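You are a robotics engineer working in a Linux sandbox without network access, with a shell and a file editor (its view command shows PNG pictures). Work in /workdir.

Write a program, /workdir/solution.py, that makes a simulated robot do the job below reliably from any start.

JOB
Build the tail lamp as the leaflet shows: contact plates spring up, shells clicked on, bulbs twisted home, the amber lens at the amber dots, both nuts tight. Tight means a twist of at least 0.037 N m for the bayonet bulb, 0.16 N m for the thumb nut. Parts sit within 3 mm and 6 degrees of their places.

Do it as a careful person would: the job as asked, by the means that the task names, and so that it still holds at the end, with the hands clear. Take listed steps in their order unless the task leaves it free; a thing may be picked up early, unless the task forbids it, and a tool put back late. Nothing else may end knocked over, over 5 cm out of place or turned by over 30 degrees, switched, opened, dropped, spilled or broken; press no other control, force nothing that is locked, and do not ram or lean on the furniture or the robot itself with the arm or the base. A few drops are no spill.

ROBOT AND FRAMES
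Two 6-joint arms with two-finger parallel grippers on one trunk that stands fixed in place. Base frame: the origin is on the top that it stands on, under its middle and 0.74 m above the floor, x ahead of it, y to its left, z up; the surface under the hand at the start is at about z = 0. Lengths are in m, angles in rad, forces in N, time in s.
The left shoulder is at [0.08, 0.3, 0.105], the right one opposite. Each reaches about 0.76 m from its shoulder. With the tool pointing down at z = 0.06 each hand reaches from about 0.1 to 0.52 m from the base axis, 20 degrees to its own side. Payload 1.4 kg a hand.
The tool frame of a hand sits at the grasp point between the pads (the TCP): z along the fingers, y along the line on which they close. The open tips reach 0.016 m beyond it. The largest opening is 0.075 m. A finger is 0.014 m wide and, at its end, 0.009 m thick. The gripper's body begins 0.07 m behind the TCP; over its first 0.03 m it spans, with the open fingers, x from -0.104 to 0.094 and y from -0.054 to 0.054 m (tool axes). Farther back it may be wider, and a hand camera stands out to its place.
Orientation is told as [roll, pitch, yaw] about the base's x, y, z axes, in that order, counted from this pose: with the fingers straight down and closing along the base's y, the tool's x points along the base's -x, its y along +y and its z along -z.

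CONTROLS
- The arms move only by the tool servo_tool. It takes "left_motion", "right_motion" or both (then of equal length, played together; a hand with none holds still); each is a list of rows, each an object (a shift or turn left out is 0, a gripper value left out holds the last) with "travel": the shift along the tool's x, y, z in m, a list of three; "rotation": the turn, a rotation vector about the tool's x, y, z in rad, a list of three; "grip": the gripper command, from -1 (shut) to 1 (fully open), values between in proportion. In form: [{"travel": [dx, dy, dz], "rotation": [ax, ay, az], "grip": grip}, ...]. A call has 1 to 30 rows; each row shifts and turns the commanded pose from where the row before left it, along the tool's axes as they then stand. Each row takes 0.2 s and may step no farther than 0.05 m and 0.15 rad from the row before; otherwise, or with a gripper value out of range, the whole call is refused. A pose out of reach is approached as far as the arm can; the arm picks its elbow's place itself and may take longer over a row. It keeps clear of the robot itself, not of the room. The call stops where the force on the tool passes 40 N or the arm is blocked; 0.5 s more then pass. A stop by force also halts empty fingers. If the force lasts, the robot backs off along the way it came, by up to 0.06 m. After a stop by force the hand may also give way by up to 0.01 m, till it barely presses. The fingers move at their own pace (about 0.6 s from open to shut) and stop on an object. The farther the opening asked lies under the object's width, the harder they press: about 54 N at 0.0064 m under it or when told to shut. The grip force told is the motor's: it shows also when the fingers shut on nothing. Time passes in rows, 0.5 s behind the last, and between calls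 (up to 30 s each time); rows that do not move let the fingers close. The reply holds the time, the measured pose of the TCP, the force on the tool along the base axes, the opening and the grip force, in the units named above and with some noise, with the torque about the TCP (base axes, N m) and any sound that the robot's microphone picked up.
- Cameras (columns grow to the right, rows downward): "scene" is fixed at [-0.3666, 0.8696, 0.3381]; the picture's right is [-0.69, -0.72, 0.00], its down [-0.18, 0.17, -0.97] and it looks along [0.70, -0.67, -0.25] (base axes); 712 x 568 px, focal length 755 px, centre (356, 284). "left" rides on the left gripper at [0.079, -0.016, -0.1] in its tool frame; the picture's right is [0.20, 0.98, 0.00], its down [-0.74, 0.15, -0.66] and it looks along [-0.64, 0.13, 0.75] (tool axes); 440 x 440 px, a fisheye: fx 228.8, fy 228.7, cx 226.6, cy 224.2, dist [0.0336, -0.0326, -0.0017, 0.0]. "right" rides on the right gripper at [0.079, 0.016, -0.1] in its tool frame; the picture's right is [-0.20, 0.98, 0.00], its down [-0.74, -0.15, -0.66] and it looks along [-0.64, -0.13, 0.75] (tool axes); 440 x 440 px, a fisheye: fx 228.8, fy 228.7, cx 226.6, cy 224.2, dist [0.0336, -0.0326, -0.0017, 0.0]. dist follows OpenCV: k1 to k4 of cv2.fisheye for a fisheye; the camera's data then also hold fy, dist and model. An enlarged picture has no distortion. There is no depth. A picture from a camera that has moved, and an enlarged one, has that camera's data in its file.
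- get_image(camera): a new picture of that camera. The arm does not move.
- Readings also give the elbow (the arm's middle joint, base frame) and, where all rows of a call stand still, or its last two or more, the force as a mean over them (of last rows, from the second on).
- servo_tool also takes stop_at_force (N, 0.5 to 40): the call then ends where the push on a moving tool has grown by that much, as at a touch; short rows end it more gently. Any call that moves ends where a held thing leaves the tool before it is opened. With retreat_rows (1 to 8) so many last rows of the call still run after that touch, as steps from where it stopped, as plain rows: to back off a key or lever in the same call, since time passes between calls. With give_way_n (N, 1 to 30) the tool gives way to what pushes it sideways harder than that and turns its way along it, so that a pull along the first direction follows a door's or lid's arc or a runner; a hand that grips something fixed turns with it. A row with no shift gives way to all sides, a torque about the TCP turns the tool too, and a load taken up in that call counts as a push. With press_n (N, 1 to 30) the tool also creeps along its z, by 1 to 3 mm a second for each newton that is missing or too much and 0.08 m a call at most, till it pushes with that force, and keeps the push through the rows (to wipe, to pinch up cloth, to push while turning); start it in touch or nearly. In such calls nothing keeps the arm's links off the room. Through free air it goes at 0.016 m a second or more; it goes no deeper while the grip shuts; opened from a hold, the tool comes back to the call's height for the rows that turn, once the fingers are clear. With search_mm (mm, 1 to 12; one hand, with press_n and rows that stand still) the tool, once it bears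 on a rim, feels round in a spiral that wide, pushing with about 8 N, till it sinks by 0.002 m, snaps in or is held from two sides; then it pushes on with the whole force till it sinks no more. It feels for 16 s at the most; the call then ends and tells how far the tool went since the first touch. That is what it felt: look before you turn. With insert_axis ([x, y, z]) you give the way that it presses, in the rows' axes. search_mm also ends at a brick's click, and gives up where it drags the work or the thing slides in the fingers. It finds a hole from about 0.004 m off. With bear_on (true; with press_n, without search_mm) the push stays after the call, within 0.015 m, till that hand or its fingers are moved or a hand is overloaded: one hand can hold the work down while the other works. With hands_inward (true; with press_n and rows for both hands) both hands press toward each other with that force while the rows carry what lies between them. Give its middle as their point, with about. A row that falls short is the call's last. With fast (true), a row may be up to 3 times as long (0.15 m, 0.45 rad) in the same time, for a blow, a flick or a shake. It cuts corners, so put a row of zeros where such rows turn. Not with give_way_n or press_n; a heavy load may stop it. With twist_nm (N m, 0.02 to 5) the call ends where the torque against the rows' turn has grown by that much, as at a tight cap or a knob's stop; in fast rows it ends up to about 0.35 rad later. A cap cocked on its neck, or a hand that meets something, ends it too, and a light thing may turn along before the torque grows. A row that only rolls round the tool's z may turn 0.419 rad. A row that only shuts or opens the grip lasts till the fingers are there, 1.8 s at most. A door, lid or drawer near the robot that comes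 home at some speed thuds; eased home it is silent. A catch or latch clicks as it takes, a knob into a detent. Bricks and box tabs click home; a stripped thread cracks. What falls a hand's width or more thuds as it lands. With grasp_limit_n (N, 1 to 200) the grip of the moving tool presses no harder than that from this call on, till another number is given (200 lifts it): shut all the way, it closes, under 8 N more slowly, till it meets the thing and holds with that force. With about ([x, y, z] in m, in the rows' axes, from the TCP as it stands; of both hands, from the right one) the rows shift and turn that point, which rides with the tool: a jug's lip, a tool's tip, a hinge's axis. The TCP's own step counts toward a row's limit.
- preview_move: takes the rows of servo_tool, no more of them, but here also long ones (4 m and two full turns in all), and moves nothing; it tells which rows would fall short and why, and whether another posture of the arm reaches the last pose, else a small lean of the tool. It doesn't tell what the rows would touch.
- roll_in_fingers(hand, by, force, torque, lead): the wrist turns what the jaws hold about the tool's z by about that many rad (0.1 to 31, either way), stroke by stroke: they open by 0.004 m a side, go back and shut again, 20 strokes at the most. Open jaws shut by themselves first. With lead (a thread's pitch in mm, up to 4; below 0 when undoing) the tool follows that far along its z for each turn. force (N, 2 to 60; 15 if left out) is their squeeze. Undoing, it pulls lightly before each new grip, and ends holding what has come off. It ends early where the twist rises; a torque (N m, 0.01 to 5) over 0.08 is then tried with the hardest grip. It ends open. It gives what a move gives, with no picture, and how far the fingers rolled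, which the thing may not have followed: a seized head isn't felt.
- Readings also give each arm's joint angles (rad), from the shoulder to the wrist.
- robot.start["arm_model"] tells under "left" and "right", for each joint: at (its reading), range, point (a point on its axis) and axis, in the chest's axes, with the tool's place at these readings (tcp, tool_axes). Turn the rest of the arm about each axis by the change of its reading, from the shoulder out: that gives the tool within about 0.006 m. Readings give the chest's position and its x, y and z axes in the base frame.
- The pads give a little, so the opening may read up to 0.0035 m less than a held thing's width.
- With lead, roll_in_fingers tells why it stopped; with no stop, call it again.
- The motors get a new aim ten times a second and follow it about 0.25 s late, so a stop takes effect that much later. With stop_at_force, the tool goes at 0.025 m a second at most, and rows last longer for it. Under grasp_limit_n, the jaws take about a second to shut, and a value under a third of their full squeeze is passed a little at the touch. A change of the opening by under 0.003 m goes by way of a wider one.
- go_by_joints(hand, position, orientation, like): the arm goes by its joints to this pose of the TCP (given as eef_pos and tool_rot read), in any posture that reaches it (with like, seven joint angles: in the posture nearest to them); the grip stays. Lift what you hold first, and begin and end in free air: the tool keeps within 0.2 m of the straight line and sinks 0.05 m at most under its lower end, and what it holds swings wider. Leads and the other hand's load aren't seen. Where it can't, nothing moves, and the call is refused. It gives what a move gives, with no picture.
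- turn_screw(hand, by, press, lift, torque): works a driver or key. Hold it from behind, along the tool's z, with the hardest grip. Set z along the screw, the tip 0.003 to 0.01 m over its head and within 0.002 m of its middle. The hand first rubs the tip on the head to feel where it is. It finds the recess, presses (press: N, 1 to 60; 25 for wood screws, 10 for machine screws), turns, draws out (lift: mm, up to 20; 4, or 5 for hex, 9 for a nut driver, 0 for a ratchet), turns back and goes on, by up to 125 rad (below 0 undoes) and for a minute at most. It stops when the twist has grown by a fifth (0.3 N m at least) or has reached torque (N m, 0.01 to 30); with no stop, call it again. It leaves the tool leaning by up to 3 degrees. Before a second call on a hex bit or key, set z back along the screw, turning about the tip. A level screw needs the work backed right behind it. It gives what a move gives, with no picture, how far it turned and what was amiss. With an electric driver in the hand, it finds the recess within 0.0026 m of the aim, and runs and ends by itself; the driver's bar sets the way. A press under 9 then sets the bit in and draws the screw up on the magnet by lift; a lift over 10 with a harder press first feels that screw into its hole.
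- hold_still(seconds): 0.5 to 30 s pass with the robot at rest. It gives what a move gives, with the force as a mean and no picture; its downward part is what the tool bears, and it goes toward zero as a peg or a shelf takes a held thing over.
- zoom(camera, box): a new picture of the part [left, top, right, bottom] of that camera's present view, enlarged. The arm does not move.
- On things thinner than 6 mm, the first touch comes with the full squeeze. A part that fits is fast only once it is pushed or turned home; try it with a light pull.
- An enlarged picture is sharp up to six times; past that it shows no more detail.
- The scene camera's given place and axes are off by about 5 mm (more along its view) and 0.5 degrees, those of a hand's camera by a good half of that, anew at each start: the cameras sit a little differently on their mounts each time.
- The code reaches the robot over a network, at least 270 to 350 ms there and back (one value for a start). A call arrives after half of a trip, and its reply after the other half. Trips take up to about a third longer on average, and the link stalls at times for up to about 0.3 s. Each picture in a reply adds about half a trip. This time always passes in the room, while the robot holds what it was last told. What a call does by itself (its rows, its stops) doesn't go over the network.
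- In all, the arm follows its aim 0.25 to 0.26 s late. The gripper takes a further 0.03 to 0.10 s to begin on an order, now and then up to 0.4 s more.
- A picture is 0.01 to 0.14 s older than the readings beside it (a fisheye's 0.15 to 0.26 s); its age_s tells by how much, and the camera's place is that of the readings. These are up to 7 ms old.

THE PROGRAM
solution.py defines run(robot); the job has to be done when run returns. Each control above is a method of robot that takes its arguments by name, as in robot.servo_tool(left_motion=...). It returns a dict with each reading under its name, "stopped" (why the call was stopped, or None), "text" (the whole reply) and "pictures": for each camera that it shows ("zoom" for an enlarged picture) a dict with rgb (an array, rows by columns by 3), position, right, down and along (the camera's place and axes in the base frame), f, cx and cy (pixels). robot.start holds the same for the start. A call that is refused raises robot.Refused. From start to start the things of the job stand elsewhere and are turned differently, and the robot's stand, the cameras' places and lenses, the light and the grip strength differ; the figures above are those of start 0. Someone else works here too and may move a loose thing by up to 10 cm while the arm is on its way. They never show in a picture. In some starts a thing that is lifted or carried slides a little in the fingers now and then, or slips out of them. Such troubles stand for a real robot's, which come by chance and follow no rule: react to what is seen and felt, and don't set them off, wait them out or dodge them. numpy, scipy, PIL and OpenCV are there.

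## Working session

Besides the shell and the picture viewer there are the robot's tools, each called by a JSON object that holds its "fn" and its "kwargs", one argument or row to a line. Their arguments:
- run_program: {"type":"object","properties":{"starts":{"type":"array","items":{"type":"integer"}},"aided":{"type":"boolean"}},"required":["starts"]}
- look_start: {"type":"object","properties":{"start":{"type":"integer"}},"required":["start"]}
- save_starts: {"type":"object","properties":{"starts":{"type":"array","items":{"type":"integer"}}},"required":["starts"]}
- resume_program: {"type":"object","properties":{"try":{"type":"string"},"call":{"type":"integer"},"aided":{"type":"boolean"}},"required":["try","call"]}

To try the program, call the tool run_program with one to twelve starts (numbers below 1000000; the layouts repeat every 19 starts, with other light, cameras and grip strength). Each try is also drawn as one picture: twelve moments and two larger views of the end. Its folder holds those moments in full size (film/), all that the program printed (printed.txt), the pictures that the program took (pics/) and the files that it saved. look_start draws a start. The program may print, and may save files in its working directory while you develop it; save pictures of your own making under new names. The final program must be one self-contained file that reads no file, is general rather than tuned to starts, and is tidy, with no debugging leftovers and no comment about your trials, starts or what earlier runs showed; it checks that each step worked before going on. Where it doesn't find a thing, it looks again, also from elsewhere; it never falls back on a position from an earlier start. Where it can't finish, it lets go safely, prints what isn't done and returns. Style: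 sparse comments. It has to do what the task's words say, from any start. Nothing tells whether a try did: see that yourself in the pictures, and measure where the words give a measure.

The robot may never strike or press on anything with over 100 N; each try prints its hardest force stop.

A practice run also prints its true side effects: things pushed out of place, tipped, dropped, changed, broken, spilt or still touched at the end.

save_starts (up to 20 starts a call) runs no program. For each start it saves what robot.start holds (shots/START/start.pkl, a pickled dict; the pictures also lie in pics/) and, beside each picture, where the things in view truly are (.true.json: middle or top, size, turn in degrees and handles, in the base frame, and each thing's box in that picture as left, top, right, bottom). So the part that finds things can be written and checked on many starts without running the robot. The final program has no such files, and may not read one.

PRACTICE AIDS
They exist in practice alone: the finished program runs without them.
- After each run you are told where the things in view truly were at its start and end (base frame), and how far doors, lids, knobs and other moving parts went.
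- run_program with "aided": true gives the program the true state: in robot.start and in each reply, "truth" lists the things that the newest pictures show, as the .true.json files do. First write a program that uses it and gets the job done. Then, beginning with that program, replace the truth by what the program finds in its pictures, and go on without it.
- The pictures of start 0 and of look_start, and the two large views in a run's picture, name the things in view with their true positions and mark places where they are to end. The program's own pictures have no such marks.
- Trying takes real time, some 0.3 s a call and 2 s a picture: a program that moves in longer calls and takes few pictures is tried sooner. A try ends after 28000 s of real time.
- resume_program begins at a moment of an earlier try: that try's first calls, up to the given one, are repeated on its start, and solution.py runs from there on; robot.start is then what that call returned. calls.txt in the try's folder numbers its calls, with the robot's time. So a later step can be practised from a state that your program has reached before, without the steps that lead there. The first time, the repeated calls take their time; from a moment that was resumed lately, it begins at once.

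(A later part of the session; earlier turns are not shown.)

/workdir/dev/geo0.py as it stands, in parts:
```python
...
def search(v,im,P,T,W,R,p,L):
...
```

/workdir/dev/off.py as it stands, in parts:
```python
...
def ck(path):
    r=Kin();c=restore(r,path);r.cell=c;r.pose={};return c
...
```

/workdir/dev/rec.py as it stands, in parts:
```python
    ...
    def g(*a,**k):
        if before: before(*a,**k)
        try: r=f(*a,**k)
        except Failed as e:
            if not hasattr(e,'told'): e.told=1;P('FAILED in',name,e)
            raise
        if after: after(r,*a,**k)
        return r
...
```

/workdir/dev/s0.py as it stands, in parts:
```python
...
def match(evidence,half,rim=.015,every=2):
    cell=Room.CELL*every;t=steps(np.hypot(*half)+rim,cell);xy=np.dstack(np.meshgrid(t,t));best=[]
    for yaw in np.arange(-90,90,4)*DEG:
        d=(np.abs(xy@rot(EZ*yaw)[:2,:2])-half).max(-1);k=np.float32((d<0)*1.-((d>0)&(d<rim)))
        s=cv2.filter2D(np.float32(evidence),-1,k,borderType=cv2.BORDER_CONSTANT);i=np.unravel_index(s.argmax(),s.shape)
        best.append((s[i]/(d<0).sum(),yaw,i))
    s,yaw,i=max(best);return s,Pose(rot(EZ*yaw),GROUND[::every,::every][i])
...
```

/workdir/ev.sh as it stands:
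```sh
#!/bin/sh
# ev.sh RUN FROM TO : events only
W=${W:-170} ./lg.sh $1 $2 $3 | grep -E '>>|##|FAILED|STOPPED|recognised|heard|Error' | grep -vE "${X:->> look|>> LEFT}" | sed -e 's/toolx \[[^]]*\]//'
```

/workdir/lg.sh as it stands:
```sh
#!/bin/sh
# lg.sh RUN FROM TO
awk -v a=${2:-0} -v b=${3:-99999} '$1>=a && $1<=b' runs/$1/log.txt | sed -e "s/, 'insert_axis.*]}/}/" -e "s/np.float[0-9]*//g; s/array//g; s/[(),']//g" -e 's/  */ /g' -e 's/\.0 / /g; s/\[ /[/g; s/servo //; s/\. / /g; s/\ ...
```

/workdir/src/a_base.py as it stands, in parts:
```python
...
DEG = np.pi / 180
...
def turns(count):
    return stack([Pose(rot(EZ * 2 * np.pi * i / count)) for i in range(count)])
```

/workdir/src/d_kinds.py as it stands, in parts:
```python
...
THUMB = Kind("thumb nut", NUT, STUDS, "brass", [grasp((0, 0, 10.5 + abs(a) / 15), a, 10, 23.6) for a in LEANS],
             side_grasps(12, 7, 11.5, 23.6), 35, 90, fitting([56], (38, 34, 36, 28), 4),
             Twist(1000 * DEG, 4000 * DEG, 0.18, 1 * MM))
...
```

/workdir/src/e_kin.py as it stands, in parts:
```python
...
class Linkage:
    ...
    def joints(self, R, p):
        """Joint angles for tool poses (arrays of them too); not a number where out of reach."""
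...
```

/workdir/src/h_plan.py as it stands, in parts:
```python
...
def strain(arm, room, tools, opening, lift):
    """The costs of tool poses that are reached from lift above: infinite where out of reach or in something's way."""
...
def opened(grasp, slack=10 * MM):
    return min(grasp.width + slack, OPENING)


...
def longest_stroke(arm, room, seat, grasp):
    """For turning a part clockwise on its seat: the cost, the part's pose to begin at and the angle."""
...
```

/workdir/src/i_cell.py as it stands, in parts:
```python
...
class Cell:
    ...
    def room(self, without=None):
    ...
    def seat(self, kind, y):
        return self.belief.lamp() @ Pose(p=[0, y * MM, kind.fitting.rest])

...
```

```bash
cd /workdir; W=260 ./lg.sh 028_start15 120 136 | grep -vE "sync"; X='xx' ./ev.sh 028_start15 136 480 | grep -E "STUCK|entered|FAILED" | cut -c1-130; W=260 ./lg.sh 028_start7 66 80 | grep -vE "sync"
```

```text
120 l 10 t266 [356.2 35.8 74.1] F [1 -2 2] Tz0.00 w44.9 
121 fit Lamp 0.98 139 [354.6 102.1 0.3] d [-0.1 -0.8 0.3 -0.1 -0 -0 ]
122 fit lens 0.82 84 [356 36.5 46.7] d [-0 0.1 0.2 0.2 -0.4 -0 ]
122 >> look white_lens -66 l est [-0.1 -0.5 46.7] tilt 1 true -1 -1 46 -69 1
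123 l 4 t270 [356.7 35.6 69.2] F [3 -3 2] Tz0.04 w44.9 
123 settled [0.2 -0.7 0.1 -0 0.3 -0.1] lead [0.4 -0.9 0.3 -0.1 -0.3 0.1]
124 l 28 t276 [356.7 35.6 47.7] F [-1 1 7] Tz0.02 w44.9 {press_n: 4} 
126 >> pressed white_lens -66 l est [0.2 -1 20.9] tilt 0 true 0 -2 21 -69 1
127 l 20 t287 [355.8 36.2 42.3] F [5 -5 6] Tz0.00 w44.5 {search_mm: 3 press_n: 8} stopped in row 20 left hand: it sank and bears again or is held from two sides; the commanded pose is now the measured one [the left tool went since the first touch: [-0.0001 0.0
129 fit lens 0.72 73 [355.4 36.4 16.1] d [0.1 -0.5 0.3 -0.8 -0 0 ]
130 >> entered white_lens -66 l est [-0.7 -0.6 16.1] tilt 1 true -1 0 16 -70 0
131 l 1 t290 [356 36.4 42.5] F [1 -2 2] Tz-0.01 w58.6 
132 l 10 t293 [355.8 35.3 105.6] F [0 1 -3] Tz-0.04 w58.6 
133 fit Lamp 0.97 186 [354.8 101.6 0.5] d [0.1 -1.3 0.5 -0.2 -0.1 -0 ]
134 fit lens 0.65 91 [355.4 36.6 17.8] d [-0.7 -0.3 1.8 -0.1 0.3 -0 ]
134 >> sits True [-0.7 -0.3 1.8 -0.1 0.3 -0 ]
135 >> LEFT white_lens -66 l est [-0.7 -0.7 78.5] tilt 1 true -1 0 16 -70 0
135 == checkpoint lens-66 cpu 47
135 ## examine bezel [427.3 -257.7 14.5] 1.00
136 l 23 t301 [113.4 467.8 128.4] F [1 0 -1] Tz-0.04 w74.6 
186 >> STUCK bezel 0 r est [0.3 2.9 32.3] tilt 2 true -1 1 27 -90 2 0 66 16 0 -1 0 16 0 -1 -66 16 0
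222 >> STUCK bezel 0 r est [-0.3 3 30.1] tilt 2 true -1 0 26 -90 3 -1 66 16 0 -1 -1 16 0 -1 -66 16 0
257 >> STUCK bezel 0 r est [1 3.2 30.3] tilt 3 true 0 1 24 -91 3 0 66 16 0 0 0 16 0 0 -66 16 0
257 FAILED in run the bezel does not go into its place
314 >> STUCK bezel 0 r est [0.1 0 27.6] tilt 2 true 0 -2 25 -90 2 1 65 16 0 1 -1 16 0 146 -110 -12 96
351 >> STUCK bezel 0 r est [-0.3 -1.2 27.9] tilt 0 true 0 -1 29 -90 0 0 66 16 0 0 0 16 0 146 -109 -12 96
388 >> STUCK bezel 0 r est [-0.4 -0.1 28.4] tilt 1 true -1 -2 28 -90 1 0 65 16 0 0 -1 16 0 146 -110 -12 96
388 FAILED in run the bezel does not go into its place
448 >> STUCK bezel 0 r est [2.3 0.2 29 ] tilt 2 true 0 -1 28 -90 2 -1 66 21 2 0 0 22 2 144 -109 -12 96
467 >> entered bezel 0 r est [-0.5 0.2 22.2] tilt 0 true 0 -2 23 -90 0 1 65 16 0 1 -1 16 0 147 -110 -12 96
66 fit lens 0.87 75 [320.8 -173 45.3] d [-0 -0 0.2 -0.1 -0 -0 ]
66 >> look amber_lens 66 r est [-1.7 1.2 45.3] tilt 0 true -2 1 44 -142 1
67 r 4 t168 [322.4 -176.9 68.1] F [1 0 2] Tz-0.02 w45 
67 settled [0.2 -0.3 -0.7 -0.1 0.1 0 ] lead [1.6 0.9 1.9 0.2 -0.1 -0.1]
68 r 28 t174 [322 -173.7 50.1] F [-2 0 2] Tz-0.03 w45 {press_n: 4} 
70 >> pressed amber_lens 66 r est [0.2 4 23.5] tilt 2 true -1 4 21 -142 2
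71 r 20 t185 [322.7 -178.9 44.2] F [-1 0 3] Tz-0.01 w45 {search_mm: 3 press_n: 8} stopped in row 20 right hand: it sank and bears again or is held from two sides; the commanded pose is now the measured one [the right tool went since the first touch: [0.0001 -0
73 fit lens 0.67 53 [323.1 -172.2 17.9] d [0.1 0 -0.1 -0.7 -0.5 -0.1]
74 >> entered amber_lens 66 r est [0.5 1.9 17.9] tilt 5 true 0 -1 16 -144 1
75 r 1 t189 [322.8 -178.5 44.4] F [0 0 0] Tz-0.03 w59.1 
76 r 10 t192 [323.6 -177.1 109.4] F [0 -1 -4] Tz0.04 w59.1 
77 fit Lamp 0.97 169 [323.1 -239.1 0 ] d [-1 1.1 0 0.1 0.1 0.1]
78 fit lens 0.83 93 [322.4 -174.2 17.3] d [-0.2 -0 1.3 0.6 -0.4 -0 ]
78 >> sits True [-0.3 -0.2 1.3 0.6 -0.4 -0 ]
79 >> LEFT amber_lens 66 r est [2.4 2.5 82.7] tilt 5 true 0 0 16 -144 0
79 == checkpoint lens66 cpu 25
79 ## examine red lens [392.1 172.6 30.6] 0.78
80 r 14 t198 [129.3 -490.1 129.4] F [0 0 -3] Tz-0.03 w74.9 
```

```bash
cd /workdir; grep -l crack runs/028*/log.txt; cat > dev/m48.py <<'E'
import re,sys,glob
for f in sorted(glob.glob(f'/workdir/runs/{sys.argv[1]}*/log.txt')):
    out=[];tot=0
    for l in open(f):
        m=re.search(r'>> stroke (\d+) stop (\w+) Tz (\S+)',l)
        if m:
            if not out: out.append(f'{f.split("/")[-2]} {l.split()[0]} reach {m[1]}:')
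            tot+=int(m[1] if m[2]=='None' else m[2]);out.append('%s/%d'%('-' if m[2]=='None' else m[2],round(float(m[3])*100)))
        if out and ('>> tight' in l or 'FAILED' in l): print(*out,'total',tot,l.split(None,1)[1].strip()[:60]);out=[];tot=0
E
python3 dev/m48.py 028; W=230 ./lg.sh 028_start16 503 510 | grep -v " fit "; W=200 ./lg.sh 028_start16 425 432 | grep -v " fit "; W=250 ./lg.sh 028_start2 338 341 | grep -v " fit "; grep -h -A1 "^487 " runs/028_start5/log.txt | head -1 | cut -c100-700
```

```text
028_start1 424 reach 82: 37/3 total 37 FAILED in fasten the thumb nut has come off
028_start13 463 reach 165: -/-5 -/3 -/9 -/4 -/9 -/4 -/5 -/7 -/1 -/1 -/5 -/4 -/6 -/2 -/7 -/3 -/1 -/4 120/-1 7/5 -/42 total 3119 >> tight True
028_start15 499 reach 128: -/7 -/10 -/3 -/7 -/10 -/10 -/2 -/7 -/6 -/8 -/7 -/5 -/7 -/8 -/7 -/7 -/10 23/-3 -/39 total 2237 >> tight True
028_start16 269 reach 90: -/7 -/6 -/10 -/8 -/7 -/6 -/12 -/6 -/8 -/9 -/8 -/9 -/3 -/4 -/12 -/10 -/5 -/5 -/8 -/7 -/10 -/6 -/7 -/10 37/-1 7/6 -/24 total 2226 >> tight True
028_start16 459 reach 195: -/1 -/1 -/5 -/3 -/4 -/2 -/12 -/7 -/8 -/8 188/9 total 2138 FAILED in turn the left hand did not get where it was sent
028_start17 424 reach 82: -/1 -/7 -/8 -/7 -/9 -/9 -/7 -/6 -/7 -/11 -/8 -/7 -/11 -/8 -/4 -/11 -/6 -/3 -/8 -/7 -/8 -/7 -/6 -/6 -/10 -/7 68/0 7/20 -/38 total 2229 >> tight True
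028_start2 335 reach 195: 180/7 180/9 180/6 180/9 180/6 180/5 180/15 180/20 180/13 180/8 180/19 180/14 30/0 0/6 -/32 total 2205 >> tight True
028_start2 535 reach 105: 82/9 -/10 -/11 -/12 -/10 -/10 -/12 -/9 -/6 -/9 -/9 -/11 -/5 -/7 -/9 -/8 -/11 -/11 -/9 -/9 -/8 37/0 15/-1 -/43 total 2264 >> tight True
028_start5 381 reach 135: -/-2 -/8 -/5 -/6 -/5 -/7 -/6 -/10 -/5 -/3 -/9 -/4 -/8 -/9 -/7 -/10 45/-3 7/11 -/26 total 2234 >> tight True
028_start7 415 reach 128: -/0 -/9 -/9 -/10 -/9 -/6 -/7 -/10 -/8 -/10 -/10 -/10 -/5 -/9 -/5 -/7 -/8 38/2 8/7 -/43 total 2244 >> tight True
028_start7 527 reach 188: -/0 -/-6 -/1 -/7 -/6 -/1 -/5 -/3 -/-2 -/-1 -/-3 -/0 -/4 52/-2 0/12 -/23 total 2511 >> tight True
028_start8 518 reach 68: -/-3 -/5 -/8 -/10 -/9 -/12 -/6 -/5 -/6 -/7 -/10 -/8 -/6 -/7 -/7 -/8 -/5 -/11 -/6 -/8 -/7 -/5 -/9 -/8 -/8 -/6 -/10 -/6 -/12 -/8 -/7 -/7 68/1 7/16 -/35 total 2273 >> tight True
028_start9 373 reach 75: -/6 -/10 -/8 -/9 -/10 -/8 -/7 -/7 -/8 -/7 -/9 -/10 -/12 -/9 -/6 -/6 -/11 -/8 -/8 -/12 -/6 -/6 -/9 -/10 -/8 -/5 -/9 -/11 -/9 30/-3 8/10 -/37 total 2235 >> tight True
028_start9 535 reach 135: -/-3 -/6 -/10 -/10 -/6 -/7 -/7 -/9 -/7 -/7 -/6 -/6 -/6 -/8 -/6 -/10 22/-8 -/22 total 2219 >> tight True
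503 sync l [361.5 82.7 45.7] 
503 >> stroke 195 stop 188 Tz 0.09 off [-5.3 -3.3 -2.2]
504 >> turned thumb_nut -125 l est [-5.4 -3.1 25.2] tilt 1 true 0 0 28 -156 0
505 l 1 t1262 [362.9 80.9 46 ] F [1 -1 0] Tz0.01 w32.3 
506 l 28 t1268 [372.6 89 47.2] F [9 -2 8] Tz-1.31 w31.7 
507 l 1 t1270 [370.4 91.3 46.7] F [-2 4 3] Tz-1.05 w20.8 {grasp_limit_n: 35} 
508 l 29 t1275 [382.3 77.5 45.6] F [1 -1 1] Tz-0.05 w0 {twist_nm: 0.18} stopped in row 11 left hand: the held thing left the tool; the commanded pose is now the measured one 
509 sync l [382.7 76.7 46.1] 
509 FAILED in turn the left hand did not get where it was sent
510 l 1 t1277 [382.2 77 45.7] F [3 -2 1] Tz0.03 w13.8 
425 l 4 t1005 [366.2 84.2 59.1] F [1 -1 1] Tz0.03 w22.6 
425 settled [0 -0.7 -1 -0 0 -0 ] lead [-0.4 0.8 -0.3 0 0.1 -0.1]
426 l 12 t1008 [365.6 84.4 57.3] F [3 -2 8] Tz0.01 w22.6 {press_n: 4} 
427 sync l [365.8 84.6 57.8] 
428 >> pressed thumb_nut -125 l est [-0.3 -0.3 38.3] tilt 0 true 0 1 40 155 3
429 l 6 t1012 [365.5 73.1 57.6] F [-5 4 -2] Tz-0.03 w22.6 
430 >> STUCK thumb_nut -125 l est [-1 -11.7 38 ] tilt 0 true 0 -11 39 155 3
431 l 7 t1015 [364.6 86.2 63 ] F [6 -4 0] Tz0.03 w22.6 
338 r 27 t884 [370.6 -169.5 52.1] F [4 4 -1] Tz-0.03 w32.2 
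339 r 1 t885 [370.5 -169.4 52.1] F [2 2 0] Tz-0.05 w22.1 {grasp_limit_n: 35} 
340 r 28 t894 [370.3 -170.3 51.6] F [-4 0 1] Tz0.14 w22.1 {twist_nm: 0.18} stopped in row 25 right hand: the torque grew by the amount asked; the commanded pose is now the measured one 
341 sync r [370.3 -170.3 51.6] 
341 >> stroke 195 stop 180 Tz 0.09 off [0.6 -0.7 -0.4]
right hand out of reach, approached as far as the arm can: row 16 (row 16: joint 6 at its end (1 is at the shoulder); short by 0.004 m and 0.105 rad)']
```

```bash
cd /workdir; ./ev.sh 028_start13 458 550 | grep turned | cut -d' ' -f1,6-; ./ev.sh 028_start7 522 600 | grep turned | cut -d' ' -f1,6-; grep -h "out of reach" runs/028*/log.txt | sed -e 's/.*t[0-9]* \[/[/; s/F \[.*out of reach, approached as far as the arm can//' | cut -c1-200; grep -h "stopped in row" runs/028*/log.txt | sed 's/.*stopped in row [0-9]*,* *//; s/; the commanded.*//' | cut -c1-90 | sort | uniq -c;  python3 - <<'E'
import re,glob
import numpy as np
for f in sorted(glob.glob('/workdir/runs/028*/log.txt')):
    L=open(f).read().split('\n')
    for i,l in enumerate(L):
        if re.search('>> (entered|STUCK) thumb',l):
            mv=[x for x in L[i-14:i] if re.match(r'\d+ +[lr] \d+ t|\d+ +sync',x)]
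            k=[j for j,x in enumerate(mv) if re.match(r'\d+ +[lr] [5-7] t',x)][-1]
            p=[np.array(re.search(r'\[(.*?)\]',x)[1].split(),float) for x in mv[k-1:k+1]]
            print(l.split()[2][0],'%.1f/%.1f'%(abs(p[1]-p[0])[1],(p[1]-p[0])[2]),end='; ')
E
```

```text
464 r est [-1.3 -1.1 30.1] tilt 7 true 0 0 34 -140 0
481 r est [-1.2 3.3 28.5] tilt 8 true 0 0 33 143 0
498 r est [-1.6 2.6 27.3] tilt 7 true 0 0 32 61 0
515 r est [-1.1 3.2 26.3] tilt 7 true 0 0 30 -33 0
532 r est [-1 4.4 26.8] tilt 6 true -1 0 29 -158 2
542 r est [0.1 -0.1 25.1] tilt 1 true 0 0 28 -34 0
548 r est [2.9 -1.5 27.4] tilt 1 true 0 0 28 -43 0
550 r est [-0.2 -2.3 27.6] tilt 0 true -1 0 28 -50 0
528 r est [-0.4 -2.5 29.4] tilt 4 true 0 0 34 -7 0
545 r est [-1.4 0.4 29.8] tilt 4 true 0 0 32 55 2
562 r est [-1.8 -0.1 27.3] tilt 4 true 0 0 30 125 1
579 r est [-2.7 -0.3 25.7] tilt 4 true -1 0 29 -170 3
585 r est [-0.2 -1.1 25.2] tilt 0 true 0 0 28 141 0
591 r est [1.7 -1.1 23.9] tilt 0 true 0 0 28 143 0
[348.  -21.6  53.5] : row 16 (row 16: joint 6 at its end (1 is at the shoulder); short by 0.004 m and 0.105 rad)']
[ 184.7 -258.8   79.5] : row 29 (row 29: the arm would meet the robot's body; short by 0.015 m and 0.0 rad)"]
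      2 (left hand): it sank and bears again, or is held from two sides
      1 (left hand): the held thing left the tool
     11 (left hand): the torque grew by the amount asked
      1 (right hand): it sank and bears again, or is held from two sides
     26 (right hand): the torque grew by the amount asked
S 10.2/1.4; S 6.6/1.5; e 4.5/1.4; S 10.4/1.4; S 9.4/2.6; S 9.7/1.5; S 5.9/1.1; S 9.0/-0.3; S 10.3/1.4; S 10.2/2.6; S 9.7/2.3; S 12.2/0.6; S 8.6/0.9; S 8.9/0.4; S 9.0/1.9; e 4.4/-0.4; e 4.7/2.5; S 10.8/0.7; S 7.2/2.3; e 4.1/2.2; S 11.5/-0.2; S 13.4/1.2; e 3.2/0.5; S 7.7/2.6; S 8.5/2.5; S 10.4/2.5; S 12.2/0.9; S 11.5/0.9; e 4.7/2.0; e 4.1/1.3; S 11.8/1.3; S 12.2/0.3; S 11.2/2.2; S 11.3/0.4; S 11.4/1.1; S 8.8/2.7; e 1.9/0.9; e 4.1/1.5; e 3.5/0.7; e 3.9/1.9; e 3.6/0.2; e 4.3/1.7; S 6.9/2.7; e 4.0/1.8; e 3.5/-0.1; 
```

```bash
cd /workdir; cat src/e_kin.py | sed -n 1,65p | grep -vE '^\s*$' | head -64; cat > dev/m49.py <<'E'
exec(open('/workdir/dev/off.py').read())
for path,hand,y in (('028_start13/ck_nut-125.pkl',1,-125),('028_start5/ck_nut125.pkl',1,-125)):
    c=ck(path);arm=c.arms[hand];th=[t for t in c.things if t.kind is THUMB and t.seat in(y,None)][0];room=c.room(th);seat=c.seat(THUMB,y);g=THUMB.grasps[0]
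    tools=seat@turns(48)[::-1]@g.pose;costs=strain(arm,room,tools,opened(g,0),0.016);q=arm.joints(tools.R,tools.p)
    print(np.degrees(arm.link.limits).T);print(np.round(costs,1));print(np.round(np.degrees(q[:,5])));print(np.degrees(q[0]),longest_stroke(arm,room,seat,g)[2]/DEG)
E
python3 dev/m49.py
```

```text
# ---------------------------------------------------------------- kinematics
class Linkage:
    """Closed-form kinematics. Joints: swing, shoulder, elbow, wrist pitch, wrist side, roll."""
    def __init__(self, model, chest):
        used = [i for i, (low, high) in enumerate(model["range"]) if high > low]
        points, axes = np.array(model["point"])[used] + chest, np.array(model["axis"])[used]
        tool = Pose(np.array(model["tool_axes"]).T, np.array(model["tcp"]) + chest)
        wrist = points[5] + axes[5] * ((points[4] - points[5]) @ axes[5])
        self.base = flat(points[0])
        self.shoulder = np.array([norm(flat(points[1]) - self.base), points[1][2]])
        self.lengths = norm(np.diff([*points[1:4], wrist], axis=0))
        self.wrist = tool.inv(wrist)
        zero = self.joints(tool.R, tool.p) - np.array(model["at"])[used]
        self.limits = np.array(model["range"])[used] + zero[:, None]
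        self.limits[[0, 4, 5]] = np.outer(np.minimum(np.ptp(self.limits[[0, 4, 5]], axis=1) / 2, 2.5), [-1, 1])
    def joints(self, R, p):
        """Joint angles for tool poses (arrays of them too); not a number where out of reach."""
        w = p + R @ self.wrist - self.base
        swing = np.arctan2(w[..., 1], w[..., 0])
        out = unit(flat(w))
        across, z = np.cross(EZ, out), R[..., 2]
        side = np.arcsin(np.clip((z * across).sum(-1), -1, 1))
        pitch = np.pi - np.arctan2((z * out).sum(-1), -z[..., 2])
        roll = np.arctan2((R[..., 0] * across).sum(-1), (R[..., 1] * across).sum(-1))
        upper, fore, hand = self.lengths
        r = norm(flat(w)) - hand * np.sin(pitch) - self.shoulder[0]
        h = w[..., 2] - hand * np.cos(pitch) - self.shoulder[1]
        cosine = (r * r + h * h - upper ** 2 - fore ** 2) / (2 * upper * fore)
        elbow = np.arccos(np.where(np.abs(cosine) < 1, cosine, np.nan))
        shoulder = np.arctan2(r, h) - np.arctan2(fore * np.sin(elbow), upper + fore * np.cos(elbow))
        return np.stack([swing, shoulder, elbow, pitch - shoulder - elbow, side, roll], -1)
    def chain(self, q):
        """Tool axes and place, and a point on and the axis of each joint."""
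        q = np.asarray(q)[..., None]
        out = np.cos(q[..., 0, :]) * EX + np.sin(q[..., 0, :]) * EY
        across = np.cross(EZ, out)
        points = [self.base + 0 * out, self.base + out * self.shoulder[0] + EZ * self.shoulder[1]]
        for i, length in enumerate(self.lengths):
            pitch = q[..., 1:i + 2, :].sum(-2)
            link = out * np.sin(pitch) + EZ * np.cos(pitch)
            points.append(points[-1] + length * link)
        side, roll = q[..., 4, :], q[..., 5, :]
        x, z = np.cross(across, link), link * np.cos(side) + across * np.sin(side)
        y = np.cross(z, x)
        R = np.stack([x * np.cos(roll) + y * np.sin(roll), y * np.cos(roll) - x * np.sin(roll), z], -1)
        axes = np.stack([EZ + 0 * out, across, across, across, -x, z], -2)
        return R, points[-1] - R @ self.wrist, np.stack(points + points[-1:], -2), axes
    def pose(self, q):
        return Pose(*self.chain(q)[:2])
    def jacobian(self, q):
        _, p, points, axes = self.chain(q)
        return np.vstack([np.cross(axes, p - points).T, axes.T])
    def margin(self, q):
        """How far (rad) the joints are from their ends and the elbow from straight."""
        room = np.minimum(q - self.limits[:, 0], self.limits[:, 1] - q).min(-1)
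        return np.nan_to_num(np.minimum(room, (q[..., 2] - 0.3) / 2), nan=-9.0)
[[-143.24  -88.01  -11.77  -74.23  -88.   -118.  ]
 [ 143.24  117.99  161.23  101.77   88.    118.  ]]
[2.8 inf inf inf inf inf inf inf inf inf 2.8 2.8 2.8 inf inf inf inf inf inf inf inf inf inf inf inf inf inf inf inf inf inf inf inf inf inf inf inf inf inf inf inf inf inf inf inf inf 2.8 2.8]
[ -11.   -5.    2.    8.   15.   22.   28.   35.   42.   48.   55.   62.   69.   76.   84.   91.   99.  106.  114.  122.  130.  139.  147.  156.  164.  173.  182. -170. -161. -152. -144. -135. -127.
 -119. -111. -103.  -95.  -88.  -80.  -73.  -66.  -59.  -52.  -45.  -38.  -31.  -25.  -18.]
[-21.07  21.08  82.91  74.02  -1.47 -11.44] 14.999999999999998
[[-143.24  -87.99  -11.76  -74.24  -88.   -118.  ]
 [ 143.24  118.01  161.24  101.76   88.    118.  ]]
[inf inf 2.3 2.  1.8 1.8 1.8 1.8 2.  3.1 inf inf inf inf inf inf inf inf inf inf inf inf inf inf inf 3.1 2.  inf inf inf inf inf inf inf inf inf inf inf inf inf inf inf inf inf 2.  1.8 1.8 2. ]
[  48.   55.   62.   70.   77.   84.   92.   99.  107.  114.  122.  130.  138.  147.  155.  163.  172.  180. -172. -163. -155. -147. -139. -130. -122. -114. -107.  -99.  -91.  -84.  -76.  -69.  -62.
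  -55.  -48.  -41.  -34.  -27.  -20.  -13.   -6.    0.    7.   14.   21.   28.   34.   41.]
[37.95 37.88 57.06 83.83  0.91 48.32] 52.5
```

```bash
cd /workdir; wc -l src/*.py; cat mk.sh; ls dev | head -100
```

```text
  100 src/a_base.py
  223 src/b_vision.py
  199 src/c_models.py
   88 src/d_kinds.py
   65 src/e_kin.py
   79 src/f_belief.py
  266 src/g_arm.py
  160 src/h_plan.py
  105 src/i_cell.py
  210 src/j_survey.py
  140 src/k_examine.py
   86 src/l_handle.py
  229 src/m_fit.py
   96 src/n_job.py
 2046 total
#!/bin/sh
cd /workdir; cat src/[a-z]_*.py dev/rec.py "$@" > solution.py; python3 -m py_compile solution.py
bias.py
dv.py
e1.py
e2.py
e3.py
e4.py
e5.py
fits.pkl
g.pkl
geo0.py
kin0.py
lib0.py
m1.py
m10.py
m11.py
m12.py
m13.py
m14.py
m15.py
m16.py
m17.py
m18.py
m19.py
m2.py
m20.py
m21.py
m22.py
m23.py
m24.py
m25.py
m26.py
m27.py
m28.py
m3.py
m30.py
m31.py
m32.py
m33.py
m34.py
m35.py
m36.py
m37.py
m38.py
m39.py
m4.py
m40.py
m41.py
m42.py
m43.py
m44.py
m45.py
m46.py
m47.py
m48.py
m49.py
m5.py
m6.py
m7.py
m8.py
m9.py
mock.py
off.py
pose6.pkl
rec.py
s0.py
s1.py
strokes.py
t1.py
x1.py
x10.py
x11.py
x12.py
x13.py
x14.py
x2.py
x24.py
x25.py
x26.py
x27.py
x28.py
x3.py
x4.py
x5.py
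x6.py
x7.py
x8.py
x9.py
```

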